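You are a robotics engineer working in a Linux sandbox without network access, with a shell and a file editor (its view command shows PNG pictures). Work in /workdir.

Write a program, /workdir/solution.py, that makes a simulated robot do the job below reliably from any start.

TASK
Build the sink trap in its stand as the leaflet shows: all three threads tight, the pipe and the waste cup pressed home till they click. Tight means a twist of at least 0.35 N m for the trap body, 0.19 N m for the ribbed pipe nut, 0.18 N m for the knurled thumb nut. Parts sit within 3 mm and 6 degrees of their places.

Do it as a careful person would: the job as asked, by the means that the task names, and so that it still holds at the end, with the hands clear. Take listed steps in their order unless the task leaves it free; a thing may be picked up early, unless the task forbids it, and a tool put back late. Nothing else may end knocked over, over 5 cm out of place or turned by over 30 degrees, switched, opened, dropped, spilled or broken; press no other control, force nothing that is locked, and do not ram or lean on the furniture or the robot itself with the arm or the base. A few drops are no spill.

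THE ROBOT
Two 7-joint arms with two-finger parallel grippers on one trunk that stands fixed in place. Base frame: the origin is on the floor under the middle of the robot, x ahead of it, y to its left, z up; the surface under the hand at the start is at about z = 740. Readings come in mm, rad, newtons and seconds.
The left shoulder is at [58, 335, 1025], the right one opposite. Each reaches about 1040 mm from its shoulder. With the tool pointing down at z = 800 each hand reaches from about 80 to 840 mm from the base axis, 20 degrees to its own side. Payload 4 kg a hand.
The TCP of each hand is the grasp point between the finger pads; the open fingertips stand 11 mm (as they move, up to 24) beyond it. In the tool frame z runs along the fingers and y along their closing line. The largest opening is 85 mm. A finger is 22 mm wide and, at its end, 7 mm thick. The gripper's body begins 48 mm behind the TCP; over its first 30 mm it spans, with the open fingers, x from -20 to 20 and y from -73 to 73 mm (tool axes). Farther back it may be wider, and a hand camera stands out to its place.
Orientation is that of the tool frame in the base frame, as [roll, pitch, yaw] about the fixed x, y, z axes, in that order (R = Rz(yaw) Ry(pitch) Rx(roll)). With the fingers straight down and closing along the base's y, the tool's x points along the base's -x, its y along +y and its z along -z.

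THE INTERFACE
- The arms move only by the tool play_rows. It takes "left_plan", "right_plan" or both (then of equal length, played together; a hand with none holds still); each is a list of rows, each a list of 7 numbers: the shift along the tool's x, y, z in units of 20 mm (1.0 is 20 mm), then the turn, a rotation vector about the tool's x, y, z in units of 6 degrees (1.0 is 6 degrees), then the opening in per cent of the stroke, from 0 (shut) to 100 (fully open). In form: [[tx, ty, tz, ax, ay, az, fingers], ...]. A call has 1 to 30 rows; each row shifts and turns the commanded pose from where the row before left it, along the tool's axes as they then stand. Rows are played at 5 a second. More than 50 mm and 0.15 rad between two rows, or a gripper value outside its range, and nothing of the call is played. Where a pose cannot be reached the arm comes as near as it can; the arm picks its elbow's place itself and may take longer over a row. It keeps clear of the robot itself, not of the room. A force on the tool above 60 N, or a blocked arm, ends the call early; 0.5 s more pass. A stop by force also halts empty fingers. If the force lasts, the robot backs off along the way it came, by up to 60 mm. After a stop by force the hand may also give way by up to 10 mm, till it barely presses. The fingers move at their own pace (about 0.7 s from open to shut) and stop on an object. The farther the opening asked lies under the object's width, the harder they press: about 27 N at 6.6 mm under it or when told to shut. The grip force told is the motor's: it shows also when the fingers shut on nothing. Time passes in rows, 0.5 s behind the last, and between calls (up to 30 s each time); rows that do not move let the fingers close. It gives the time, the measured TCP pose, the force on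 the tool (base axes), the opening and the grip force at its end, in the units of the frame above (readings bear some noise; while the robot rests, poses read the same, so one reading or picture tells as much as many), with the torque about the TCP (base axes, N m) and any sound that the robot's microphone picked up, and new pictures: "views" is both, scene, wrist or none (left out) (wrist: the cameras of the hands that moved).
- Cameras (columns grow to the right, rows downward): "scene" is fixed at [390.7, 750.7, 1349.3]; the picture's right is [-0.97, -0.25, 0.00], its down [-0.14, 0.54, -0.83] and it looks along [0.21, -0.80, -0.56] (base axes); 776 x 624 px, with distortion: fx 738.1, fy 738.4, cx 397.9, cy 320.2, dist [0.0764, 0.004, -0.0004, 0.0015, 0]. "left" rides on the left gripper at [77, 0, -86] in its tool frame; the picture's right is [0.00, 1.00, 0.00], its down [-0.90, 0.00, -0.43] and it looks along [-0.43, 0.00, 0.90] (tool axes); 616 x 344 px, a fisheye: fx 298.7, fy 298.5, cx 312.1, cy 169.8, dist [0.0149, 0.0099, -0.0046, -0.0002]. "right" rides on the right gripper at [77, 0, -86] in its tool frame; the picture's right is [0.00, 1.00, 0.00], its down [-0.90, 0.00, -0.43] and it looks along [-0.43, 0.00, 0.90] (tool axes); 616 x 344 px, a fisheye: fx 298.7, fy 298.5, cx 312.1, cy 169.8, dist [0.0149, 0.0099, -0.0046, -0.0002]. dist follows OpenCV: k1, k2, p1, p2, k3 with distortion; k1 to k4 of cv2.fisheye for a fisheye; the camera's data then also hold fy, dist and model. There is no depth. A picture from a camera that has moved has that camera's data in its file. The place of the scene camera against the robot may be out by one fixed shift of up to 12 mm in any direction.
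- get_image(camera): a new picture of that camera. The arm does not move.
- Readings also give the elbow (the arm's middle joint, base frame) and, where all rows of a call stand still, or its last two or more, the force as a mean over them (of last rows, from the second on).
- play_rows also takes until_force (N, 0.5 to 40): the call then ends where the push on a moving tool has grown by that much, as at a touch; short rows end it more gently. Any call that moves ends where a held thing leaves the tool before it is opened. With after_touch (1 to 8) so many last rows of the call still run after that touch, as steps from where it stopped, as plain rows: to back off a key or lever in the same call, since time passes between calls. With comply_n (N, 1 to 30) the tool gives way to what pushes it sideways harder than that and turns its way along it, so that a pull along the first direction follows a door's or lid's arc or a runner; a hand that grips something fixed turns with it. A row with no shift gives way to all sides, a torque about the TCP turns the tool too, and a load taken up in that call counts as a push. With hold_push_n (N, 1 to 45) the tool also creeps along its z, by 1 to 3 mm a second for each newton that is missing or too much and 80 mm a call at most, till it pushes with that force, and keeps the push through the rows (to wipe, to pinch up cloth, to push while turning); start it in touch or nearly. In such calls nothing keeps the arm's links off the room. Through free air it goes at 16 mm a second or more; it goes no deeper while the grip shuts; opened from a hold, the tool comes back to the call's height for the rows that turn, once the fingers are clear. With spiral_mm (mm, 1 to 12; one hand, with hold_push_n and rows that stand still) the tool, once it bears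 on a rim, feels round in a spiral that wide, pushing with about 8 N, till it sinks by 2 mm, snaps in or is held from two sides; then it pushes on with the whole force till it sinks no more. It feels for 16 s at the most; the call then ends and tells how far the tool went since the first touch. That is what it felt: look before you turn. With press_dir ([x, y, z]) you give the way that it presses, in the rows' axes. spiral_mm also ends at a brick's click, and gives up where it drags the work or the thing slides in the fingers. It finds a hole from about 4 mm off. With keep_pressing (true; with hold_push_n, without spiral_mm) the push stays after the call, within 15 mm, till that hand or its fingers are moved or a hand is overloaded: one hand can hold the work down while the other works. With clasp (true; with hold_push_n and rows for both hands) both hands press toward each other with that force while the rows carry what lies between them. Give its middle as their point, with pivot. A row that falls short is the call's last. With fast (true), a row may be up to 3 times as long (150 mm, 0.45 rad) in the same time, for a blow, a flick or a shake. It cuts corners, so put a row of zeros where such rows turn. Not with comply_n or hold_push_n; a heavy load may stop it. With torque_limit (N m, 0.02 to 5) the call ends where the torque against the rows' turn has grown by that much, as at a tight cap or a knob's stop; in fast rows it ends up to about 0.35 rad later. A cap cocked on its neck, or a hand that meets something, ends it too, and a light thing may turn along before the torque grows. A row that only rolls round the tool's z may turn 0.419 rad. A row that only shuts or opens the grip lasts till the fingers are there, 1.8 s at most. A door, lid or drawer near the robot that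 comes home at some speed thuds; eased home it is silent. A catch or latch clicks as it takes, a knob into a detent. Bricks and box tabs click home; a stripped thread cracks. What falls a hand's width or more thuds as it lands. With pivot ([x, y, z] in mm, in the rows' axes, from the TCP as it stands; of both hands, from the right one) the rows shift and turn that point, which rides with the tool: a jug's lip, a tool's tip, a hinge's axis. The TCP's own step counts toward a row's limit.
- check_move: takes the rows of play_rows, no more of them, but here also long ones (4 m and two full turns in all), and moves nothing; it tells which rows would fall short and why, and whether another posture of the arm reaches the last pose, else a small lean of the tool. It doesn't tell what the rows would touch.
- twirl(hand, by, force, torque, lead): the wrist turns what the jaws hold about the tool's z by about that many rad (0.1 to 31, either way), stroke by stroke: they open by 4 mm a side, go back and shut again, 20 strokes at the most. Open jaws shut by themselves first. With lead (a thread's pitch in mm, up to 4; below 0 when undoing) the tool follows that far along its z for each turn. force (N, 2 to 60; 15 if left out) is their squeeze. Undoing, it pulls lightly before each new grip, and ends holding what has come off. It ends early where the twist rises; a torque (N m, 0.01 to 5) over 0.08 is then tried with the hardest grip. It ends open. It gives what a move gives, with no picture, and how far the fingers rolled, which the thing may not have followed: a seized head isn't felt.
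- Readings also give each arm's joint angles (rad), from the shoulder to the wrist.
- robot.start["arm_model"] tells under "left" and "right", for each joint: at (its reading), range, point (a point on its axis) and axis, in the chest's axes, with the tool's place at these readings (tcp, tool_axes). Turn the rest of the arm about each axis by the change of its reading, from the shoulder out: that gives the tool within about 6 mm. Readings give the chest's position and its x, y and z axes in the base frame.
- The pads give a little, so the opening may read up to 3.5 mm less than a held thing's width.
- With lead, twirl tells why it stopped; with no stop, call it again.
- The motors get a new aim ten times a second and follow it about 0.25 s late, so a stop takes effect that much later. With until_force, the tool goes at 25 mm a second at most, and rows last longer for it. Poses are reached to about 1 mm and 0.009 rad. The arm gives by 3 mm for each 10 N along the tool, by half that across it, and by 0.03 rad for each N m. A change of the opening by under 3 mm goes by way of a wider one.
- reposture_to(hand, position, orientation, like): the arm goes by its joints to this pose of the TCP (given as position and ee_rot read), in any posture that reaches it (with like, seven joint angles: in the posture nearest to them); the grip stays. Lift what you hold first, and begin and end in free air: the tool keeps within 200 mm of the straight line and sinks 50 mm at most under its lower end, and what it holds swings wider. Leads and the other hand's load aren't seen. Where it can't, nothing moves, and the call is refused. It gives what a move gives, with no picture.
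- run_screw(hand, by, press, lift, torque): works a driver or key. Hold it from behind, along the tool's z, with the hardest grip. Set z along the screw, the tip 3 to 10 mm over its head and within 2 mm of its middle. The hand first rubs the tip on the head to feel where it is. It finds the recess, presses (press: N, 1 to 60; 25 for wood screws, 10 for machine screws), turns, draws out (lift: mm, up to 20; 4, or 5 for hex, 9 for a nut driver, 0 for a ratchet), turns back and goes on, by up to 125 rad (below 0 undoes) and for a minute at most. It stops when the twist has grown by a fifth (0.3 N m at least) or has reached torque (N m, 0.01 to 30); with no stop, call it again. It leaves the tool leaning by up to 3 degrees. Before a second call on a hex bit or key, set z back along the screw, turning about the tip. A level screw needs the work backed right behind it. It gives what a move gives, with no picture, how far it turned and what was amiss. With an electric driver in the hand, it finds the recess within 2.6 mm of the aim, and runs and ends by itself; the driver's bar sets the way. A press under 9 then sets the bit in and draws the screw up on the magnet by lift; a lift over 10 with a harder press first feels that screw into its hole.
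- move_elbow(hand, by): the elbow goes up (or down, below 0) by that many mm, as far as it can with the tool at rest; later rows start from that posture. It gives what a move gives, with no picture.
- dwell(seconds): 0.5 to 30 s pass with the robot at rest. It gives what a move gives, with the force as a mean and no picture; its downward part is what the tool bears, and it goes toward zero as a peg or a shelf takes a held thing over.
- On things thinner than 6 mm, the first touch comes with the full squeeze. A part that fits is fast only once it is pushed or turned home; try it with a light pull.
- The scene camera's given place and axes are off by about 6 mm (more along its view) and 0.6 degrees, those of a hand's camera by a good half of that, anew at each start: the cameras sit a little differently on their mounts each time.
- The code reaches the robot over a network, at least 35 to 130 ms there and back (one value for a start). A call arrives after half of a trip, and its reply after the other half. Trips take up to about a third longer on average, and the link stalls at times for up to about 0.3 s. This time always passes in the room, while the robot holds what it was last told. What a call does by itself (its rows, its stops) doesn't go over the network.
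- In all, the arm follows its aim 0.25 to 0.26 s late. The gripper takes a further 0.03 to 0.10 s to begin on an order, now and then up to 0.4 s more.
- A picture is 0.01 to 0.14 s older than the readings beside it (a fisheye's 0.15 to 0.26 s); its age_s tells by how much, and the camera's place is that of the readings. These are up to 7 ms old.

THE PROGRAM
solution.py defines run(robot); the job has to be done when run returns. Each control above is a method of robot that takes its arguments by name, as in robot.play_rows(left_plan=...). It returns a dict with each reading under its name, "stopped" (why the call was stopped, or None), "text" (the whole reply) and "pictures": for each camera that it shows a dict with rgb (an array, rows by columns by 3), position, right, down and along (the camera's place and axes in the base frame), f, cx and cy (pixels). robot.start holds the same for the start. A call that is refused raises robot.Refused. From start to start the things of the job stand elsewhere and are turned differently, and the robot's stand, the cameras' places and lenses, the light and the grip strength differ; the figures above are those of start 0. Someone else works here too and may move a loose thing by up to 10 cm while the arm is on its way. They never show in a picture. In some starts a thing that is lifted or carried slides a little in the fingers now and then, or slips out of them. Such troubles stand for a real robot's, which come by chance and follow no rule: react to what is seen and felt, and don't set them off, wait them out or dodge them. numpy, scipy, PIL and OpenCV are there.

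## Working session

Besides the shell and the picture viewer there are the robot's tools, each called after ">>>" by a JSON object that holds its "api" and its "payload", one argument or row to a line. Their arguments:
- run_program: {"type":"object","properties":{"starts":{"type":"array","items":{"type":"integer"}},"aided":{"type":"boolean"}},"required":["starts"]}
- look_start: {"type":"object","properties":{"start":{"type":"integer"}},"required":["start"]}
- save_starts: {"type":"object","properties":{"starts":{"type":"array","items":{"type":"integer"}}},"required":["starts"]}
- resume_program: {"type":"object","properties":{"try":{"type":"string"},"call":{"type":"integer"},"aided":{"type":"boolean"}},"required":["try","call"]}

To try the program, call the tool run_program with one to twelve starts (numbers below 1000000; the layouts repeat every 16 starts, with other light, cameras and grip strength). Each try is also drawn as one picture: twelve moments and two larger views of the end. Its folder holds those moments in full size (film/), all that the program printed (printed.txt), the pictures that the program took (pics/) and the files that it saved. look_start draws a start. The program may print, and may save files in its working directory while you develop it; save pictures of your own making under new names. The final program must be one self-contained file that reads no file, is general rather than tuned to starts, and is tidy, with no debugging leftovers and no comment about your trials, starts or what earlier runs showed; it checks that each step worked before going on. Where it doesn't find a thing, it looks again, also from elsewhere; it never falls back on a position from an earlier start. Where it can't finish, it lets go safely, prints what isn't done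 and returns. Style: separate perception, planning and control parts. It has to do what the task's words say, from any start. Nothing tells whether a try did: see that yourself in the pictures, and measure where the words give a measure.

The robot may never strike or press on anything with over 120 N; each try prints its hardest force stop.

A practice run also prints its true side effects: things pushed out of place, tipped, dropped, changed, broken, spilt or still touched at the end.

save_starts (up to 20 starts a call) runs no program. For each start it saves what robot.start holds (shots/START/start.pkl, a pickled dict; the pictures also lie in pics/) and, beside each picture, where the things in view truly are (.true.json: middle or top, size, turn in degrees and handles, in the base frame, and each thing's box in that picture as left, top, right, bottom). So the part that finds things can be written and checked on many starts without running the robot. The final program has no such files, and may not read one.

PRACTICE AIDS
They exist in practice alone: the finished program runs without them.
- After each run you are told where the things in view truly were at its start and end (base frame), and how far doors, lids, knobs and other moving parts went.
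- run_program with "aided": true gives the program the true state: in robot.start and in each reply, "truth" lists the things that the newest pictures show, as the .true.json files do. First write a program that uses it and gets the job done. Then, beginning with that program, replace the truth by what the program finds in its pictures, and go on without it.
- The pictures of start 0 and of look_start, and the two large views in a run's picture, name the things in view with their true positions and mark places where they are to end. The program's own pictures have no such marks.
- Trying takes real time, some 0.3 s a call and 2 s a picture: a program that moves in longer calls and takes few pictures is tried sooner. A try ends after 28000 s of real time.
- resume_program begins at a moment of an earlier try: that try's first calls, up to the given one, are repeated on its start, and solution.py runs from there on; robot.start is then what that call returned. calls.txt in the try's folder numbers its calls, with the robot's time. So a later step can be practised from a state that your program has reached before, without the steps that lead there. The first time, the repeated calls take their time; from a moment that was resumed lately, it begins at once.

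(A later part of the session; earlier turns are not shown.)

View /workdir/w/t2.png

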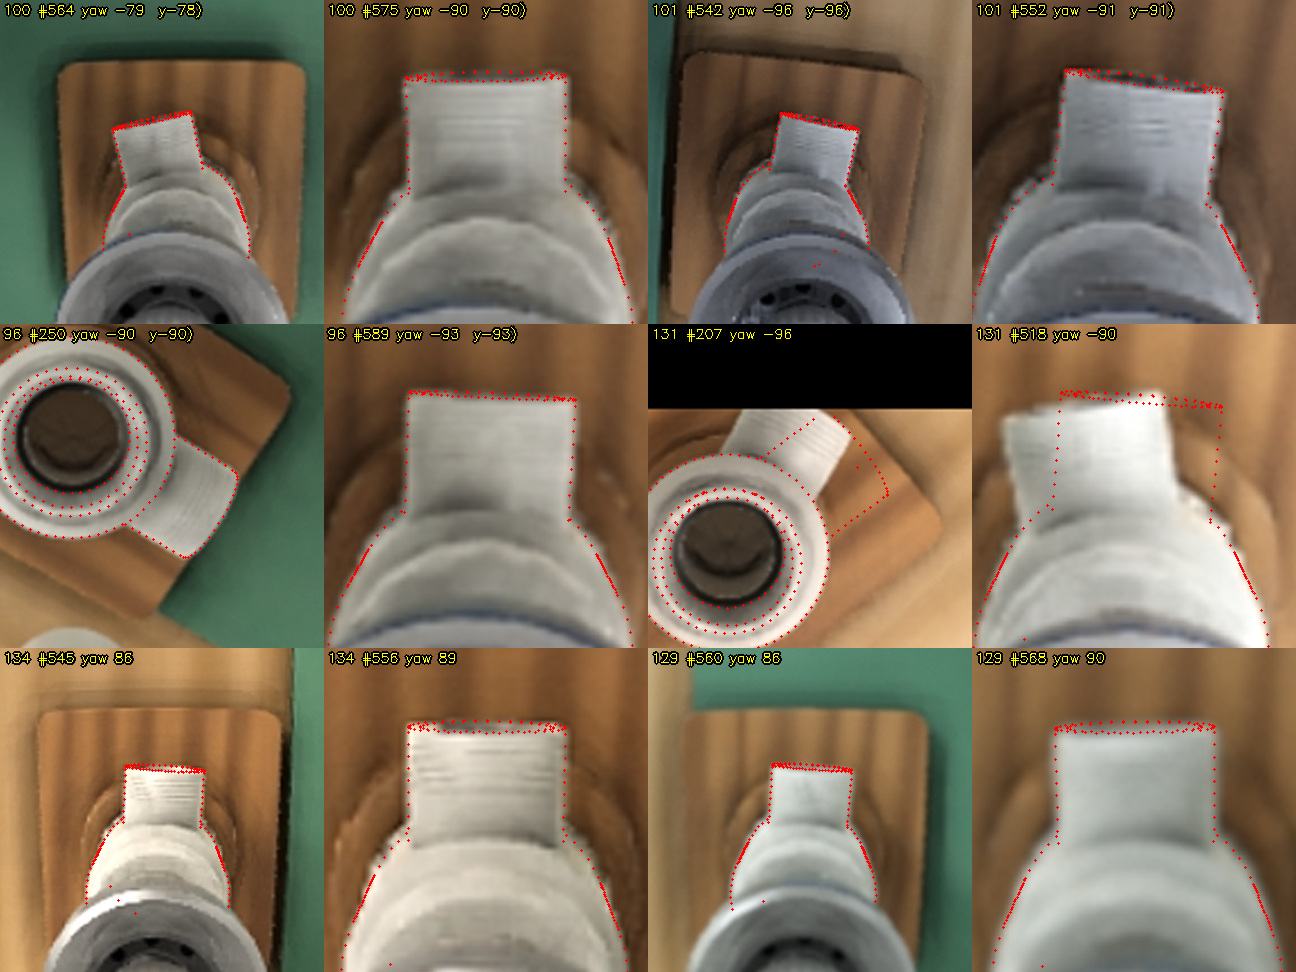

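```bash
cd /workdir; ls; wc -l src/*; grep -n "def tamp" -A45 src/i_job.py; grep -n "def leave_tower" -A30 src/*.py; grep -n "def let_go" -A25 src/*.py
```

```text
dev
final.py
lib.py
pics
runs
shots
solution.py
src
start0
w
    26 src/a_head.py
   221 src/c_geom.py
   170 src/d_parts.py
   238 src/e_view.py
   366 src/f_find.py
   640 src/g_plan.py
   208 src/h_control.py
   618 src/i_job.py
  2487 total
318:def tamp(rig, arm, part, line, opening):
319-    """Slides the fingertips down beside the tube that the part is round, and so pushes the part down."""
320-    world, reach = rig.world, finger_reach(opening)
321-    place, arm.asked = world.places[part], opening
322-    over = closing_along(arm, [*place.p[:2], world.top() + 8 + reach], line)
323-    rig.travel({arm: over.backed(20)})
324-    rig.align(arm, over)
325-    rig.feel(arm, over.at_height(part.highest(place) - 3 + reach), force=7, step=2)
326-    trace("  tamp", part.name, arm.pose.p[2] - reach - part.highest(place), rig.read(arm, "force"), arm.opening)  #dev
327-    rig.move(arm, over.backed(20))
328-    report("tamped", part, GOES_ON[part])  #dev
329-
330-
331-def centre_seal(rig, arm, seal, line):
332-    """Closes the fingers to the seal's width round the trap's axis, which eases the seal off the rim."""
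333-    world, widths = rig.world, 2 * seal.radius + np.array([16, 12, 8, 4, -0.5])
334-    tips = world.rim(seal) - SEALS[seal].centred_at - 4
335-    low = closing_along(arm, [*world.places[seal].p[:2], tips + finger_reach(widths[0])], line)
336-    rise, arm.asked = world.top() + 12 - tips, widths[0]
337-    rig.travel({arm: low.backed(rise + 15)})
338-    reach_in(rig, arm, low, rise)
339-    rig.close_in_stages(arm, widths, rise=4)
340-    trace("  closed", arm.opening, rig.read(arm, "force"), rig.read(arm, "finger_force"))  #dev
341-    let_go(rig, arm, widths[0], back=rise + 15)
342-    report("centred", seal, GOES_ON[seal])  #dev
343-
344-
345-def look_at_seal(rig, arm, seal):
346-    """Where the seal lies on the trap. One that is not there is taken off the list of what is built."""
347-    world, pose = rig.world, inspecting_pose(rig.world, arm)
348-    for yaw in (0, 60, -60):
349-        view, = rig.look_from({arm: arm.drawn_in(pose.turned(yaw, world.places[seal].p))})
350-        place = find_seal(view, seal, world.seat(seal), world.rim(seal), world.others(seal))
351-        if place:
352-            return place
353-    world.take_off(seal)
354-    raise Trouble(f"the {seal.name} is not on the trap")
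355-
356-
357-def bed_seal(rig, arm, seal):
358-    """Works the seal down till it is seen lying on its seat. One that hangs on the rim has to be laid anew."""
359-    world = rig.world
360-    for tries, aslant in enumerate((0, 0, 0, 45, -45, 90, 0)):
361-        place = look_at_seal(rig, arm, seal)
362-        off = seal.middle(place) - seal.middle(world.seat(seal))
363-        if np.linalg.norm(off[:2]) < (3 if seal is PIPE_SEAL else 2.2) and off[2] < 2 and place.tilt < 3.5:
src/i_job.py:452:def leave_tower(rig, arm):
src/i_job.py-453-    """Lets go of the trap and rises clear of it."""
src/i_job.py-454-    let_go(rig, arm, arm.opening + 16, back=rig.world.top() + 45 - arm.pose.p[2])
src/i_job.py-455-
src/i_job.py-456-
src/i_job.py-457-def shut_on(rig, arm, grip):
src/i_job.py-458-    rig.fingers(arm, 0)
src/i_job.py-459-    trace("  shut", arm.opening, rig.read(arm, "finger_force"), rig.read(arm, "force"), rig.read(arm, "moment"), rig.sounds)  #dev
src/i_job.py-460-    if abs(arm.opening - grip.width) > 3.5:
src/i_job.py-461-        raise Trouble("the part to be turned is not between the fingers")
src/i_job.py-462-
src/i_job.py-463-
src/i_job.py-464-def wind_back(rig, arm, part):
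src/i_job.py-465-    """Opens, turns back to the start of a stroke and grips again."""
src/i_job.py-466-    start = arm.above([*rig.world.places[part].p[:2], arm.pose.p[2]], FIRST_TWIST)
src/i_job.py-467-    rig.fingers(arm, GRIPS[part].width + 13)
src/i_job.py-468-    rig.roll(arm, arm.pose.yaw - start.yaw, pace=22)
src/i_job.py-469-    rig.align(arm, start, within=0.6)
src/i_job.py-470-    shut_on(rig, arm, GRIPS[part])
src/i_job.py-471-
src/i_job.py-472-
src/i_job.py-473-def stroke(rig, arm, part, angle, pace, limit):
src/i_job.py-474-    """One clockwise stroke with a light push. Returns whether the twist reached the limit."""
src/i_job.py-475-    world, thread = rig.world, THREADS[part]
src/i_job.py-476-    angle = min(angle, rig.turning_room(arm))
src/i_job.py-477-    height = arm.pose.p[2]  #dev
src/i_job.py-478-    turned, stiff = rig.roll(arm, angle, pace, hold_push_n=3, torque_limit=limit)
src/i_job.py-479-    place = world.places[part].turned(turn(-UP * turned), world.places[part].p)
src/i_job.py-480-    world.places[part] = place.moved(UP * max(-thread.pitch * turned / 360, world.seat(part).p[2] - place.p[2]))
src/i_job.py-481-    trace("  stroke %.0f/%.0f" % (turned, angle), stiff, "dz %.1f" % (arm.pose.p[2] - height), rig.read(arm, "force"), rig.read(arm, "moment"), arm.opening, rig.sounds, truly(part))  #dev
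src/i_job.py-482-    return stiff
src/i_job.py:181:def let_go(rig, arm, opening, back=50):
src/i_job.py-182-    arm.part = None
src/i_job.py-183-    rig.fingers(arm, min(opening, 85))
src/i_job.py-184-    rig.move(arm, arm.drawn_in(arm.pose.backed(back)))
src/i_job.py-185-
src/i_job.py-186-
src/i_job.py-187-def set_down(rig, arm):
src/i_job.py-188-    """Sets the held part down on the table, feeling for it."""
src/i_job.py-189-    world, part = rig.world, arm.part
src/i_job.py-190-    for height in (35, 8):
src/i_job.py-191-        grasp = replace(arm.grasp, hold=arm.hold)
src/i_job.py-192-        plans = (plan_setting_down(world, grasp, rig.can_reach, drop) for drop in (0, 6, 14))
src/i_job.py-193-        pose = next(filter(None, plans), None) or plan_lowering(world, arm)
src/i_job.py-194-        trace("set down", part.name, pose)  #dev
src/i_job.py-195-        if pose is None:
src/i_job.py-196-            raise Trouble(f"there is no place for the {part.name}")
src/i_job.py-197-        rig.travel({arm: pose.moved(UP * height)}, still=2)
src/i_job.py-198-        if height > 10:
src/i_job.py-199-            arm.hold = find_in_hand(rig.look(arm), part, arm.hold) or arm.hold
src/i_job.py-200-    rig.feel(arm, pose.moved(-UP * 16), force=3, step=1.5)
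src/i_job.py-201-    trace("  touched", arm.pose.p - pose.p)  #dev
src/i_job.py-202-    world.places[part] = world.room.settled(part, carried_by(arm.pose, arm.hold))
src/i_job.py-203-    let_go(rig, arm, max(grasp.grip.openings[0], GRIPS[part].openings[0]))
src/i_job.py-204-    report("set down", part)  #dev
src/i_job.py-205-
src/i_job.py-206-
```

```bash
cd /workdir; grep -n "def find_upright" -A70 src/*.py; cat dev/rec.py; cat dev/ed.py
```

```text
src/f_find.py:279:def find_upright(view, part, place, others, within=3):
src/f_find.py-280-    """The exact place of a part that stands upright at a known height, or None if it is not about there."""
src/f_find.py-281-    fit = fit_edges([view], part, place, (within, within, 0.3, 0.3, 0.3, 0.1 if part.round else 5), others)
src/f_find.py-282-    trace("  upright", part.name, fit.place.p - place.p, "yaw %.1f edges %.2f" % (wrap(fit.place.yaw - place.yaw), fit.edges))  #dev
src/f_find.py-283-    return fit.place if fit.edges > 0.36 else None
src/f_find.py-284-
src/f_find.py-285-
src/f_find.py-286-def find_thumb_nut(views, standing, flange):
src/f_find.py-287-    """Two fits of a thumb nut let go over the flange: standing on its stud, and toppled in the basin."""
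src/f_find.py-288-    others, toppled = [(FLANGE, flange)], []
src/f_find.py-289-    for way, (tilt, out) in itertools.product(range(0, 360, 20), [(73, 1), (60, 8), (47, 15)]):
src/f_find.py-290-        R = turn(heading(way + 90) * tilt)
src/f_find.py-291-        guess = Place(flange.at(22) + heading(way) * out - R[:, 2] * THUMB_NUT.height / 2, R)
src/f_find.py-292-        toppled.append(fit_edges(views, THUMB_NUT, guess, (2.5, 2.5, 1, 6, 6, 0.1), others))
src/f_find.py-293-    return (fit_edges(views, THUMB_NUT, standing, (2, 2, 0.3, 0.3, 0.3, 0.1), others),
src/f_find.py-294-            max(toppled, key=lambda fit: fit.edges))
src/f_find.py-295-
src/f_find.py-296-
src/f_find.py-297-def better(fit, rivals, by):
src/f_find.py-298-    """The fit, unless a rival is clearly better."""
src/f_find.py-299-    rival = max(rivals, key=lambda other: other.edges)
src/f_find.py-300-    return rival if rival.edges > fit.edges + by else fit
src/f_find.py-301-
src/f_find.py-302-
src/f_find.py-303-def ring_points(seal, place):
src/f_find.py-304-    radius, height = seal.pieces[0].profile.mean(0)
src/f_find.py-305-    return from_frame(place, heading(np.arange(0, 360, 6)) * radius + UP * height)
src/f_find.py-306-
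src/f_find.py-307-
src/f_find.py-308-def shows_ring(view, seal, place, others):
src/f_find.py-309-    """From -1 to 1: whether the seal's colour is there, where it would be in sight."""
src/f_find.py-310-    points = ring_points(seal, place)
src/f_find.py-311-    pixels = view.project(points[in_sight(view, points, others)])
src/f_find.py-312-    return view.sample(view.likeness(seal.colour), pixels).mean() if len(pixels) > 5 else 0.0
src/f_find.py-313-
src/f_find.py-314-
src/f_find.py-315-def catching_places(seal, seat, rim):
src/f_find.py-316-    """The ways in which a seal can stick round its tube: nearly level at any height, or cocked over the rim."""
src/f_find.py-317-    low = seal.middle(seat)[2]
src/f_find.py-318-    for tilt in range(8, 49, 6):
src/f_find.py-319-        rise = seal.radius * np.sin(np.radians(tilt))
src/f_find.py-320-        lowest = low + rise - 2 if tilt < 10 else max(low + rise - 2, rim - 7)
src/f_find.py-321-        for way, height in itertools.product(np.arange(0, 360, 15), np.arange(lowest, rim + 3, 2.5)):
src/f_find.py-322-            R, off = turn(heading(way + 90) * tilt), heading(way) * max(1.5, tilt / 8.5)
src/f_find.py-323-            yield Place(np.array([*seat.p[:2], height]) + off - R[:, 2] * seal.height / 2, R)
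src/f_find.py-324-
src/f_find.py-325-
src/f_find.py-326-def find_seal(view, seal, seat, rim, others):
src/f_find.py-327-    """Where a seal lies that was let go over a tube: on its seat, caught on the rim or stuck between; else None."""
src/f_find.py-328-    def fit_from(guess):
src/f_find.py-329-        return fit_edges([view], seal, guess, (1.5, 1.5, 1.5, 3, 3, 0.1), others)
src/f_find.py-330-
src/f_find.py-331-    def is_there(fit):
src/f_find.py-332-        return fit.edges > 0.5 and shows_ring(view, seal, fit.place, others) > 0
src/f_find.py-333-
src/f_find.py-334-    guesses = list(catching_places(seal, seat, rim))
src/f_find.py-335-    coloured = cv2.GaussianBlur(np.maximum(view.likeness(seal.colour), 0), (0, 0), 2.5)
src/f_find.py-336-    cover = view.sample(coloured, view.project([ring_points(seal, guess) for guess in guesses])).mean(1)
src/f_find.py-337-    fits = [fit for fit in map(fit_from, [seat, *(guesses[k] for k in np.argsort(-cover)[:7])]) if is_there(fit)]
src/f_find.py-338-    trace("  seal", seal.name, *["%.2f t%.0f z%.0f |" % (fit.edges, fit.place.tilt, fit.place.p[2] - seat.p[2]) for fit in fits[:1] + sorted(fits[1:], key=lambda f: -f.edges)[:2]])  #dev
src/f_find.py-339-    return better(fits[0], fits, by=0.04).place if fits else None
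src/f_find.py-340-
src/f_find.py-341-
src/f_find.py-342-def find_in_hand(view, part, hold):
src/f_find.py-343-    """Where a held part really is in the tool's frame, or None if it is not seen there."""
src/f_find.py-344-    def fit_from(guess):
src/f_find.py-345-        spread = (1.0, 0.8, 1.0, 3, 3, 0.1) if part.is_seal else (0.45, 0.4, 1.5, 0.7, 3, 0.1 if part.round else 3)
src/f_find.py-346-        return fit_edges([view], part, carried_by(view.tool, guess), spread, axes=view.tool.R,
src/f_find.py-347-                         pivot=from_frame(view.tool, pads))
src/f_find.py-348-
src/f_find.py-349-    pads = UP * (finger_reach(view.opening) - (2 if part.is_seal else 8))
import sys,pickle; sys.path[:0]=['/workdir','/workdir/dev']
import lib; from lib import *
from data import overlay,mont
np.set_printoptions(precision=1,suppress=True,linewidth=220)
class Log:
    def __init__(s,run):
        s.run=run; s.items=[]; s.pics={}
        with open(f'/workdir/runs/{run}/log.pkl','rb') as f:
            while True:
                try: e=pickle.load(f)
                except EOFError: break
                if e['kind']=='picture': s.pics[e['number']]=e
                else: s.items.append(e)
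    def of(s,*kinds): return [e for e in s.items if e['kind'] in kinds]
    def args(s,e): s.mounts={}; return s.full(e['args'])
    def out(s,e): return s.full(e['out'])
    def full(s,x):
        if isinstance(x,tuple):
            k=x[0]
            if k=='part': return part_named(x[1])
            if k=='place': return Place(x[1],x[2])
            if k=='pose': return Pose(*x[1:])
            if k=='room': return Room(x[1],*map(s.full,x[2:]))
            if k=='view':
                p=s.pics[x[1]]; m=s.mounts.setdefault(x[5],Mount()); m.set(x[2]); v=View(dict(p['data'],rgb=cv2.imdecode(p['png'],1)),m,s.full(x[3]),x[4]); v.number=x[1]; v.camera_name=x[5]; return v
            if k=='world':
                w=World(); w.room=s.full(x[2]); w.places=dict(map(tuple,s.full(x[3]))); w.built=s.full(x[4]); w.site=s.full(x[5])
                for a,d in zip(w.arms,x[1]): a.pose,a.opening,a.asked,a.part,a.hold=s.full(d[2]),d[3],d[4],s.full(d[5]),s.full(d[6])
                return w
        if isinstance(x,list): return [s.full(y) for y in x]
        return x
def label(im,t):
    im=np.ascontiguousarray(im); cv2.putText(im,t,(3,14),0,.45,(0,0,0),3); cv2.putText(im,t,(3,14),0,.45,(255,255,0),1); return im
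def tru(e,part): DEV.truth=e['truth']; return truly(part)
def terr(e,part,place): DEV.truth=e['truth']; return part.middle(place)-true_middle(part)
def crop(v,pt,half=80,zoom=2.4):
    o=np.rint(v.project(pt)).astype(int)-half
    return cv2.warpAffine(v.rgb,np.array([[zoom,0,-o[0]*zoom],[0,zoom,-o[1]*zoom]],float),(int(2*half*zoom),)*2,flags=cv2.INTER_CUBIC)
def sub(path,a,b,n=1):
    path='/workdir/src/'+{'a':'a_head','c':'c_geom','d':'d_parts','e':'e_view','f':'f_find','g':'g_plan','h':'h_control','i':'i_job'}[path]+'.py' if len(path)==1 else path
    s=open(path).read(); assert a in s,(path,a); open(path,'w').write(s.replace(a,b) if n==0 else s.replace(a,b,n))
def func(path,name,new):
    """replace a top-level function (or method, by indent of new) by new text"""
    import re
    path='/workdir/src/'+{'a':'a_head','c':'c_geom','d':'d_parts','e':'e_view','f':'f_find','g':'g_plan','h':'h_control','i':'i_job'}[path]+'.py'
    L=open(path).read().split('\n'); ks=[k for k,l in enumerate(L) if re.match(r'\s*(def|class) %s[(:]'%name,l)]; assert len(ks)==1,(name,ks)
    k=ks[0]; ind=len(L[k])-len(L[k].lstrip()); j=k+1
    while j<len(L) and (not L[j].strip() or len(L[j])-len(L[j].lstrip())>ind): j+=1
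    while not L[j-1].strip(): j-=1
    if not new:
        while j<len(L) and not L[j].strip(): j+=1
    L[k:j]=new.strip('\n').split('\n') if new else []
    open(path,'w').write('\n'.join(L))
```

```bash
cd /workdir; sed -n 1,318p src/i_job.py | grep -v '#dev$'
```

```text
# ---------------------------------------------------------------- the job: looking

def survey(rig, poses=SURVEYS[0]):
    """Pictures of the whole table from both hands."""
    views = []
    for x, y, z, yaw, lean in poses:
        views += rig.look_from({arm: Pose(np.array([x, y * arm.side, z], float), yaw * arm.side, (lean, 0))
                                for arm in rig.world.arms})
    go_home(rig, *rig.world.arms)
    return views


def locate(rig, parts, views=None):
    """Looks for these parts in the pictures, then over the whole table, then again from other places.

    One that is still missing may lie where another is thought to be, so then all loose parts are sorted out anew.
    """
    world = rig.world
    for part in parts:
        world.places.pop(part, None)
    for poses in ([None] if views else []) + SURVEYS:
        missing = [part for part in parts if part not in world.places]
        if missing:
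            seen = survey(rig, poses) if poses else views
            world.places.update(find_parts(seen, world.surroundings(), missing, world.others()))
    if any(part not in world.places for part in parts):
        loose = [part for part in PARTS if part not in world.built]
        world.places.update(find_parts(seen, world.surroundings(), loose, world.others(*loose)))


def look_around(rig, arm, part):
    """Looks for a part anew, first about where it was last seen."""
    poses = searching_poses(rig.world, arm, rig.world.places[part].p)
    locate(rig, [part], [rig.look_from({arm: pose})[0] for pose in poses])


def calibrate(rig):
    """Each hand looks at a seal from all round, which tells how its camera really sits."""
    world = rig.world
    targets = {world.left: BOWL_SEAL, world.right: GASKET}
    for _ in range(3):
        locate(rig, [seal for seal in targets.values() if seal not in world.places])
        poses = {arm: calibration_poses(world, arm, world.places[seal].p)
                 for arm, seal in targets.items() if seal in world.places}
        views = [view for goals in zip(*poses.values()) for view in rig.look_from(dict(zip(poses, goals)))]
        for arm in poses:
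            seal = targets[arm]
            place = fit_mount([view for view in views if view.mount is arm.mount], world.room, seal,
                              world.places.pop(seal), world.others())
            if place:
                world.places[targets.pop(arm)] = place
        if not targets:
            return
    raise Trouble("the cameras could not be set")


def take_stock(rig):
    world = rig.world
    for arm in world.arms:
        rig.reposture(arm, arm.home)
    views = survey(rig)
    world.room = find_room(views)
    locate(rig, PARTS, views)
    calibrate(rig)
    world.room = refit_room(views, world.room)


def look_at_tower(rig, arm, pose, part, within=3):
    """Finds that built part exactly, seen from the pose; a held part is found in the hand as well."""
    world = rig.world
    for yaw in (0, 50, -50):
        turned = pose.turned(yaw, world.places[part].p)
        if yaw and not arm.reaches(turned):
            continue
        view, = rig.look_from({arm: arm.drawn_in(turned)})
        others = world.others(part)
        if arm.part:
            arm.hold = find_in_hand(view, arm.part, arm.hold) or arm.hold
            others.append((arm.part, carried_by(arm.pose, arm.hold)))
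        place = find_upright(view, part, world.places[part], others, within)
        if place:
            world.shift_tower(part, place)
            return view
    find_tower(rig)
    raise Trouble(f"the {part.name} is not where it was built")


def find_tower(rig):
    """Looks for the stand over the whole table. An empty one that has been moved has to be set up anew."""
    world = rig.world
    stand = find_parts(survey(rig), world.room, [STAND], world.others(*world.built)).get(STAND)
    if stand and world.built == [STAND] and np.linalg.norm(stand.p - world.site.p) > 10:
        world.places[STAND], world.built = stand, []
    elif stand:
        world.shift_tower(STAND, stand)
        world.site = replace(world.site, p=world.places[STAND].p)


# ---------------------------------------------------------------- the job: taking and setting down

def go_home(rig, *arms):
    for arm in arms:
        if np.linalg.norm(arm.pose.lean) > 70:
            rig.travel({arm: arm.level})
            rig.reposture(arm, arm.home)
    away = {arm: arm.home for arm in arms if effort(arm.pose, arm.home) > 15}
    if away:
        rig.travel(away)


def pick_up(rig, part, planner):
    """Looks at the part from close by and lifts it. Returns the arm, or None if the planner has no grasp."""
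    world = rig.world
    for _ in range(5):
        if part not in world.places:
            locate(rig, [part])
        if part not in world.places:
            raise Trouble(f"the {part.name} is nowhere to be seen")
        grasp = planner(world, part, rig.can_reach)
        if grasp is None:
            return None
        arm = grasp.arm
        try:
            grasp = planner(world, part, rig.can_reach) if look_closely(rig, grasp) else None
            if grasp and grasp.arm is arm and effort(arm.pose, grasp.pose.backed(45)) < 200:
                take(rig, grasp)
                return arm
        except Trouble:
            world.failed_grasps += [grasp.pose] if grasp else []
            raise
    raise Trouble(f"the {part.name} does not stay where it is seen")


def look_closely(rig, grasp):
    """Looks at the part on the way to gripping it. Returns whether it is still there; if not, it is looked for."""
    world, arm, part = rig.world, grasp.arm, grasp.part
    go_home(rig, world.other(arm))
    arm.asked = grasp.opening
    views = [rig.look_from({arm: arm.drawn_in(grasp.pose.backed(back))})[0] for back in (110, 45)]
    place = find_again(views, world.surroundings(), part, world.places[part], world.others(part))
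    if place is None:
        look_around(rig, arm, part)
        return False
    world.places[part] = place
    return True


def reach_in(rig, arm, pose, distance, within=0.6):
    """Comes to a pose along the fingers, or to a touch just short of it. Backs off if anything is in the way."""
    rig.align(arm, pose.backed(distance), within=1.0)
    if rig.feel(arm, pose, force=5, step=4):
        short = into_frame(arm.pose, pose.p)[2]
        if short > 2:
            rig.move(arm, pose.backed(distance))
            raise Trouble(f"the {arm.name} hand met something")
        pose = pose.backed(max(short, 0) + 0.3)
    rig.align(arm, pose, within)


def take(rig, grasp):
    world, arm, part = rig.world, grasp.arm, grasp.part
    arm.asked = grasp.opening
    reach_in(rig, arm, grasp.pose, 45, within=0.4 if part.is_seal else 0.6)
    rig.fingers(arm, 0)
    if abs(arm.opening - grasp.grip.width) > (2 if part.is_seal else 4):
        let_go(rig, arm, grasp.opening)
        raise Trouble(f"the {part.name} was not gripped well")
    arm.part, arm.grasp, arm.hold = part, grasp, centred(relative_to(arm.pose, world.places.pop(part)), grasp)
    rig.move(arm, arm.drawn_in(arm.pose.moved(UP * 35)))


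def let_go(rig, arm, opening, back=50):
    arm.part = None
    rig.fingers(arm, min(opening, 85))
    rig.move(arm, arm.drawn_in(arm.pose.backed(back)))


def set_down(rig, arm):
    """Sets the held part down on the table, feeling for it."""
    world, part = rig.world, arm.part
    for height in (35, 8):
        grasp = replace(arm.grasp, hold=arm.hold)
        plans = (plan_setting_down(world, grasp, rig.can_reach, drop) for drop in (0, 6, 14))
        pose = next(filter(None, plans), None) or plan_lowering(world, arm)
        if pose is None:
            raise Trouble(f"there is no place for the {part.name}")
        rig.travel({arm: pose.moved(UP * height)}, still=2)
        if height > 10:
            arm.hold = find_in_hand(rig.look(arm), part, arm.hold) or arm.hold
    rig.feel(arm, pose.moved(-UP * 16), force=3, step=1.5)
    world.places[part] = world.room.settled(part, carried_by(arm.pose, arm.hold))
    let_go(rig, arm, max(grasp.grip.openings[0], GRIPS[part].openings[0]))


def empty_hands(rig):
    for arm in rig.world.arms:
        if arm.part:
            set_down(rig, arm)


def shift_part(rig, part):
    """Sets the part down better. Where no hand can get at it, a neighbour is taken away for the next try."""
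    world = rig.world
    go_home(rig, *world.arms)
    if not pick_up(rig, part, plan_moving_grasp):
        look_around(rig, world.nearer_arm(part), part)
        if part in world.places and not plan_moving_grasp(world, part, rig.can_reach):
            any(pick_up(rig, other, plan_moving_grasp) for other in hemming_in(world, part))
            empty_hands(rig)
        raise Trouble(f"the {part.name} cannot be gripped where it lies")
    empty_hands(rig)


def fetch(rig, part):
    """Gets the part into a hand so that it can be built in, turning it up or bringing it nearer first if need be."""
    empty_hands(rig)
    for _ in range(5):
        arm = pick_up(rig, part, plan_direct_grasp)
        if arm:
            return arm
        shift_part(rig, part)
    raise Trouble(f"the {part.name} does not come upright")


def set_up_stand(rig):
    """Clears a site that both hands reach, and puts the stand there."""
    world = rig.world
    empty_hands(rig)
    if STAND not in world.places:
        locate(rig, [STAND])
    if STAND not in world.places:
        raise Trouble("the stand is nowhere to be seen")
    world.site, blocking = plan_site(world)
    for part in blocking:
        shift_part(rig, part)
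    if not np.allclose(world.site.p, world.places[STAND].p):
        shift_part(rig, STAND)
    stand = world.places[STAND]
    world.places[STAND] = world.room.rest(STAND, turn(UP * stand.yaw), stand.p)
    world.built.append(STAND)


# ---------------------------------------------------------------- the job: putting a part on the trap

def line_up(rig, arm, offset=(0, 0, 0)):
    """Brings the held part just over the trap, on its axis. Returns the pose in which it would be seated."""
    world, part = rig.world, arm.part
    for looked in (False, True):
        pose = plan_building(world, arm, part, arm.hold)
        if pose is None:
            set_down(rig, arm)
            raise Trouble(f"the {part.name} cannot be built in as it is held")
        rise = world.top() - world.seat(part).p[2]
        if not looked:
            look_at_tower(rig, arm, pose.moved(UP * (rise + 25) + heading(pose.yaw) * 55), GOES_ON[part])
    pose = pose.moved(turn(UP * pose.yaw) @ offset)
    rig.move(arm, pose.moved(UP * (rise + 25)), pose.moved(UP * (rise + 7)))
    rig.align(arm, pose.moved(UP * (rise + 7)))
    return pose


def insert(rig, arm):
    """Lowers the held part till it rests on its seat or thread; one that snaps is pressed till it clicks."""
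    world, part = rig.world, arm.part
    rest = THREADS[part].travel if part in THREADS else 0
    for offset in [(0, 0, 0), (0, 0, 0), (1.6, 0, 0), (-1.6, 0, 0), (0, 1.4, 0), (0, -1.4, 0)]:
        seated = line_up(rig, arm, offset)
        over = arm.pose
        rig.heard("snap")
        rig.feel(arm, seated.moved(UP * (rest - 6)), force=4, step=2)
        if part in SNAPS and arm.pose.p[2] - seated.p[2] < 9:
            rig.feel(arm, arm.pose.moved(-UP * 12), force=9, step=1)
        gap = arm.pose.p[2] - seated.p[2] - rest
        if rig.heard("snap") if part in SNAPS else gap < SEATED_WITHIN[part]:
            upright = turn(UP * carried_by(arm.pose, arm.hold).yaw)
            world.add(part, Place(world.seat(part).at(rest), upright))
            leave_tower(rig, arm)
            if part is PIPE_NUT and gap > 2.5:
                tamp(rig, arm, part, arm.pose.yaw + 90, opening=36)
            return
        rig.move(arm, over.moved(UP * 10))
    set_down(rig, arm)
    raise Trouble(f"the {part.name} does not go in")


def lay_seal(rig, arm):
    """Hooks the pinched seal over its tube, with the inner fingertip at the rim, and lets it drop."""
    world, seal = rig.world, arm.part
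    line_up(rig, arm)
    look_at_tower(rig, arm, arm.pose, GOES_ON[seal], within=0.8)
    way = [laying_pose(world, arm, seal, dip, slack) for dip, slack in SEALS[seal].hooking]
    for pose in [way[0].moved(UP * 8), *way]:
        rig.align(arm, pose, within=0.4)
    world.add(seal, world.seat(seal))
    rig.fingers(arm, arm.opening + SEALS[seal].loosened)
    rig.wait(0.5)
    let_go(rig, arm, GRIPS[seal].width + 12, back=30)


def tamp(rig, arm, part, line, opening):
```

```bash
cd /workdir; sed -n 345,620p src/i_job.py | grep -v '#dev$'
```

```text
def look_at_seal(rig, arm, seal):
    """Where the seal lies on the trap. One that is not there is taken off the list of what is built."""
    world, pose = rig.world, inspecting_pose(rig.world, arm)
    for yaw in (0, 60, -60):
        view, = rig.look_from({arm: arm.drawn_in(pose.turned(yaw, world.places[seal].p))})
        place = find_seal(view, seal, world.seat(seal), world.rim(seal), world.others(seal))
        if place:
            return place
    world.take_off(seal)
    raise Trouble(f"the {seal.name} is not on the trap")


def bed_seal(rig, arm, seal):
    """Works the seal down till it is seen lying on its seat. One that hangs on the rim has to be laid anew."""
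    world = rig.world
    for tries, aslant in enumerate((0, 0, 0, 45, -45, 90, 0)):
        place = look_at_seal(rig, arm, seal)
        off = seal.middle(place) - seal.middle(world.seat(seal))
        if np.linalg.norm(off[:2]) < (3 if seal is PIPE_SEAL else 2.2) and off[2] < 2 and place.tilt < 3.5:
            return
        if place.tilt > 24:
            world.take_off(seal, place)
            raise Trouble(f"the {seal.name} hangs on the rim")
        line = bearing(off + place.axis * seal.radius) + aslant
        if seal is not PIPE_SEAL:
            centre_seal(rig, arm, seal, line)
        if seal is PIPE_SEAL or tries:
            tamp(rig, arm, seal, line, SEALS[seal].tamping)
    raise Trouble(f"the {seal.name} does not lie flat")


def check_thumb_nut(rig, arm):
    """Looks whether the thumb nut has stayed on its stud. If not, it is a loose part again."""
    world, pose, views = rig.world, inspecting_pose(rig.world, arm), []
    for yaw, enough in ((0, 0.6), (60, 0.58), (-60, 0.52)):
        views += rig.look_from({arm: arm.drawn_in(pose.turned(yaw, world.places[FLANGE].p))})
        standing, toppled = find_thumb_nut(views, world.places[THUMB_NUT], world.places[FLANGE])
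        if standing.edges > max(enough, toppled.edges):
            return
    world.take_off(THUMB_NUT, toppled.place if toppled.edges > 0.48 else None)
    raise Trouble("the thumb nut has fallen off its stud")


def put_on(rig, part):
    world = rig.world
    if STAND not in world.built:
        set_up_stand(rig)
    arm = next((arm for arm in world.arms if arm.part is part), None)
    if part not in world.built:
        arm = arm or fetch(rig, part)
        (lay_seal if part.is_seal else insert)(rig, arm)
    if part.is_seal:
        bed_seal(rig, arm or world.right, part)
    if part is THUMB_NUT:
        check_thumb_nut(rig, arm or world.right)
    if rig.heard("pop") and PIPE in world.built:
        press_tower(rig, arm)


# ---------------------------------------------------------------- the job: threads

def hold_tower(rig, part):
    """The left hand takes hold of the bowl or the cup from the side, so that it cannot turn."""
    world, arm = rig.world, rig.world.left
    pose = holding_pose(Place(np.array([*world.places[part].p[:2], world.places[STAND].p[2]]), world.site.R), part)
    go_home(rig, *world.arms)
    rig.fingers(arm, 85)
    rig.reposture(arm, arm.level)
    rig.travel({arm: pose.backed(80).at_height(max(pose.p[2] + 10, 900))})
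    rig.travel({arm: pose.backed(80)})
    rig.move(arm, pose.backed(50))
    reach_in(rig, arm, pose, 50)
    rig.fingers(arm, 0)
    if abs(arm.opening - GRIPS[part].width) > 3.5:
        raise Trouble(f"the {part.name} is not held well")


def release_tower(rig):
    arm = rig.world.left
    let_go(rig, arm, 85, back=80)
    rig.travel({arm: arm.pose.at_height(max(arm.pose.p[2], 900))})
    go_home(rig, arm)


def grip_built(rig, arm, part, grip, yaw):
    """Grips a part of the trap from above."""
    world = rig.world
    pose = Pose(world.places[part].at(grip.height - grip.depth + finger_reach(grip.width)), yaw)
    rise = world.top() + 12 + finger_reach(grip.width) - pose.p[2]
    arm.asked = grip.width + 16
    rig.travel({arm: pose.backed(rise)})
    reach_in(rig, arm, pose, rise)
    shut_on(rig, arm, grip)


def grip_barrel(rig, arm):
    """Grips the body's barrel to both sides of its outlet."""
    world = rig.world
    look_at_tower(rig, arm, inspecting_pose(world, arm), BODY)
    first = arm.above(world.places[BODY].p, FIRST_TWIST).yaw
    grip_built(rig, arm, BODY, BARREL, first - (first - world.places[BODY].yaw) % 180)


def leave_tower(rig, arm):
    """Lets go of the trap and rises clear of it."""
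    let_go(rig, arm, arm.opening + 16, back=rig.world.top() + 45 - arm.pose.p[2])


def shut_on(rig, arm, grip):
    rig.fingers(arm, 0)
    if abs(arm.opening - grip.width) > 3.5:
        raise Trouble("the part to be turned is not between the fingers")


def wind_back(rig, arm, part):
    """Opens, turns back to the start of a stroke and grips again."""
    start = arm.above([*rig.world.places[part].p[:2], arm.pose.p[2]], FIRST_TWIST)
    rig.fingers(arm, GRIPS[part].width + 13)
    rig.roll(arm, arm.pose.yaw - start.yaw, pace=22)
    rig.align(arm, start, within=0.6)
    shut_on(rig, arm, GRIPS[part])


def stroke(rig, arm, part, angle, pace, limit):
    """One clockwise stroke with a light push. Returns whether the twist reached the limit."""
    world, thread = rig.world, THREADS[part]
    angle = min(angle, rig.turning_room(arm))
    turned, stiff = rig.roll(arm, angle, pace, hold_push_n=3, torque_limit=limit)
    place = world.places[part].turned(turn(-UP * turned), world.places[part].p)
    world.places[part] = place.moved(UP * max(-thread.pitch * turned / 360, world.seat(part).p[2] - place.p[2]))
    return stiff


def run_down(rig, arm, part):
    """Spins the part down its thread, to just short of where it stiffens."""
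    world, thread, stiff, stalls = rig.world, THREADS[part], False, 0
    grip_built(rig, arm, part, GRIPS[part], arm.above(world.places[part].p, FIRST_TWIST).yaw)
    while world.turning_left(part) > thread.ramp + 35 and stalls < 2:
        if stiff or rig.turning_room(arm) < 30:
            wind_back(rig, arm, part)
        stiff = stroke(rig, arm, part, world.turning_left(part) - thread.ramp - 25, 12, 0.7 * thread.tight)
        stalls += stiff


def twist_home(rig, arm, part):
    """Turns the part slowly, each time with a fresh grip, till the twist reaches its limit. Returns whether it did."""
    for _ in range(8):
        if part is BODY:
            leave_tower(rig, arm)
            grip_barrel(rig, arm)
        else:
            wind_back(rig, arm, part)
        if stroke(rig, arm, part, 90, 3, THREADS[part].limit):
            return True
    return False


def tighten(rig, part):
    """The left hand holds the trap while the right one screws the part down till it is tight."""
    world, arm = rig.world, rig.world.right
    hold_tower(rig, CUP if part is THUMB_NUT else BOWL)
    look_at_tower(rig, arm, inspecting_pose(world, arm), PIPE if part is PIPE_NUT else part)
    run_down(rig, arm, part)
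    tight = twist_home(rig, arm, part)
    leave_tower(rig, arm)
    release_tower(rig)
    if not tight:
        raise Trouble(f"the {part.name} does not come tight")
    if world.turning_left(part) > 270:
        raise Trouble(f"the {part.name} binds before it is down")
    world.places[part] = replace(world.places[part], p=world.seat(part).p)
    if rig.heard("pop") and PIPE in world.built:
        press_tower(rig, arm)


def aim_outlet(rig):
    """Turns the trap in its stand till the outlet lies along it, as the leaflet shows."""
    world, arm = rig.world, rig.world.right
    for _ in range(4):
        pose = outlet_pose(world, arm)
        view = look_at_tower(rig, arm, pose, BODY)
        stand = find_upright(view, STAND, world.places[STAND], world.others(STAND)) or world.places[STAND]
        world.places[STAND] = replace(world.places[STAND], R=stand.R)
        error = wrap(world.places[BODY].yaw - stand.yaw, 180)
        if abs(error) < 2.5:
            return
        top = world.built[-1]
        grip_built(rig, arm, top, GRIPS[top], arm.above(stand.p, 180 - error / 2).yaw)
        turned, _ = rig.roll(arm, error, pace=6)
        leave_tower(rig, arm)
        world.places[BODY] = world.places[BODY].turned(turn(-UP * turned), world.places[BODY].p)
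    raise Trouble("the outlet does not stay along the stand")


def press_tower(rig, arm=None):
    """Presses on top of the trap, which takes the snaps home and tells its height."""
    world, arm = rig.world, arm or rig.world.right
    part = [part for part in world.built if part in PRESSING_OPENINGS][-1]
    for _ in range(3):
        rig.heard("pop")
        look_at_tower(rig, arm, inspecting_pose(world, arm), part)
        arm.asked = PRESSING_OPENINGS[part]
        top = replace(arm.pose, p=np.array([*world.places[part].p[:2], world.top() + finger_reach(arm.asked)]))
        rig.travel({arm: top.backed(14)})
        rig.align(arm, top.backed(14))
        rig.feel(arm, top.backed(-14), force=9, step=1)
        gap = arm.pose.p[2] - top.p[2]
        rig.move(arm, top.backed(30))
        arm.asked = 85.0
        if gap < 3 and not rig.heard("pop"):
            return
    raise Trouble("the snaps do not stay home")


# ---------------------------------------------------------------- the job

def steps():
    """The leaflet's steps: what each is to achieve, the function that does it, and its arguments."""
    yield "find the parts", take_stock, ()
    yield "set up the stand", set_up_stand, ()
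    for part in PARTS[1:]:
        yield f"put on the {part.name}", put_on, (part,)
        if part in THREADS:
            yield f"tighten the {part.name}", tighten, (part,)
        if part in (BODY, THUMB_NUT):
            yield "turn the outlet along the stand", aim_outlet, ()
    yield "press the snaps home", press_tower, ()


def recover(rig):
    """Frees hands that grip the trap and takes the empty ones clear, so that a step can be tried again."""
    world = rig.world
    rig.wait(2)
    for arm in (world.right, world.left):
        if arm.part is None:
            with suppress(Trouble, rig.robot.Refused):
                let_go(rig, arm, arm.opening + 16, back=70 if effort(arm.pose, arm.home) > 15 else 0)
                go_home(rig, arm)


def attempt(rig, aim, step, arguments):
    """Tries a step a few times. Returns whether it worked."""
    for _ in range(7):
        try:
            step(rig, *arguments)
            return True
        except (Trouble, rig.robot.Refused) as trouble:
            print(f"While trying to {aim}: {trouble}.")
            recover(rig)
    return False


def stand_clear(rig):
    empty_hands(rig)
    go_home(rig, *rig.world.arms)


def run(robot):
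    rig, todo = Rig(robot, World()), list(steps())
    while todo and attempt(rig, *todo[0]):
        todo.pop(0)
    attempt(rig, "take the hands clear", stand_clear, ())
    print("Not done: " + "; ".join(aim for aim, _, _ in todo) if todo else "The trap is built.")
```

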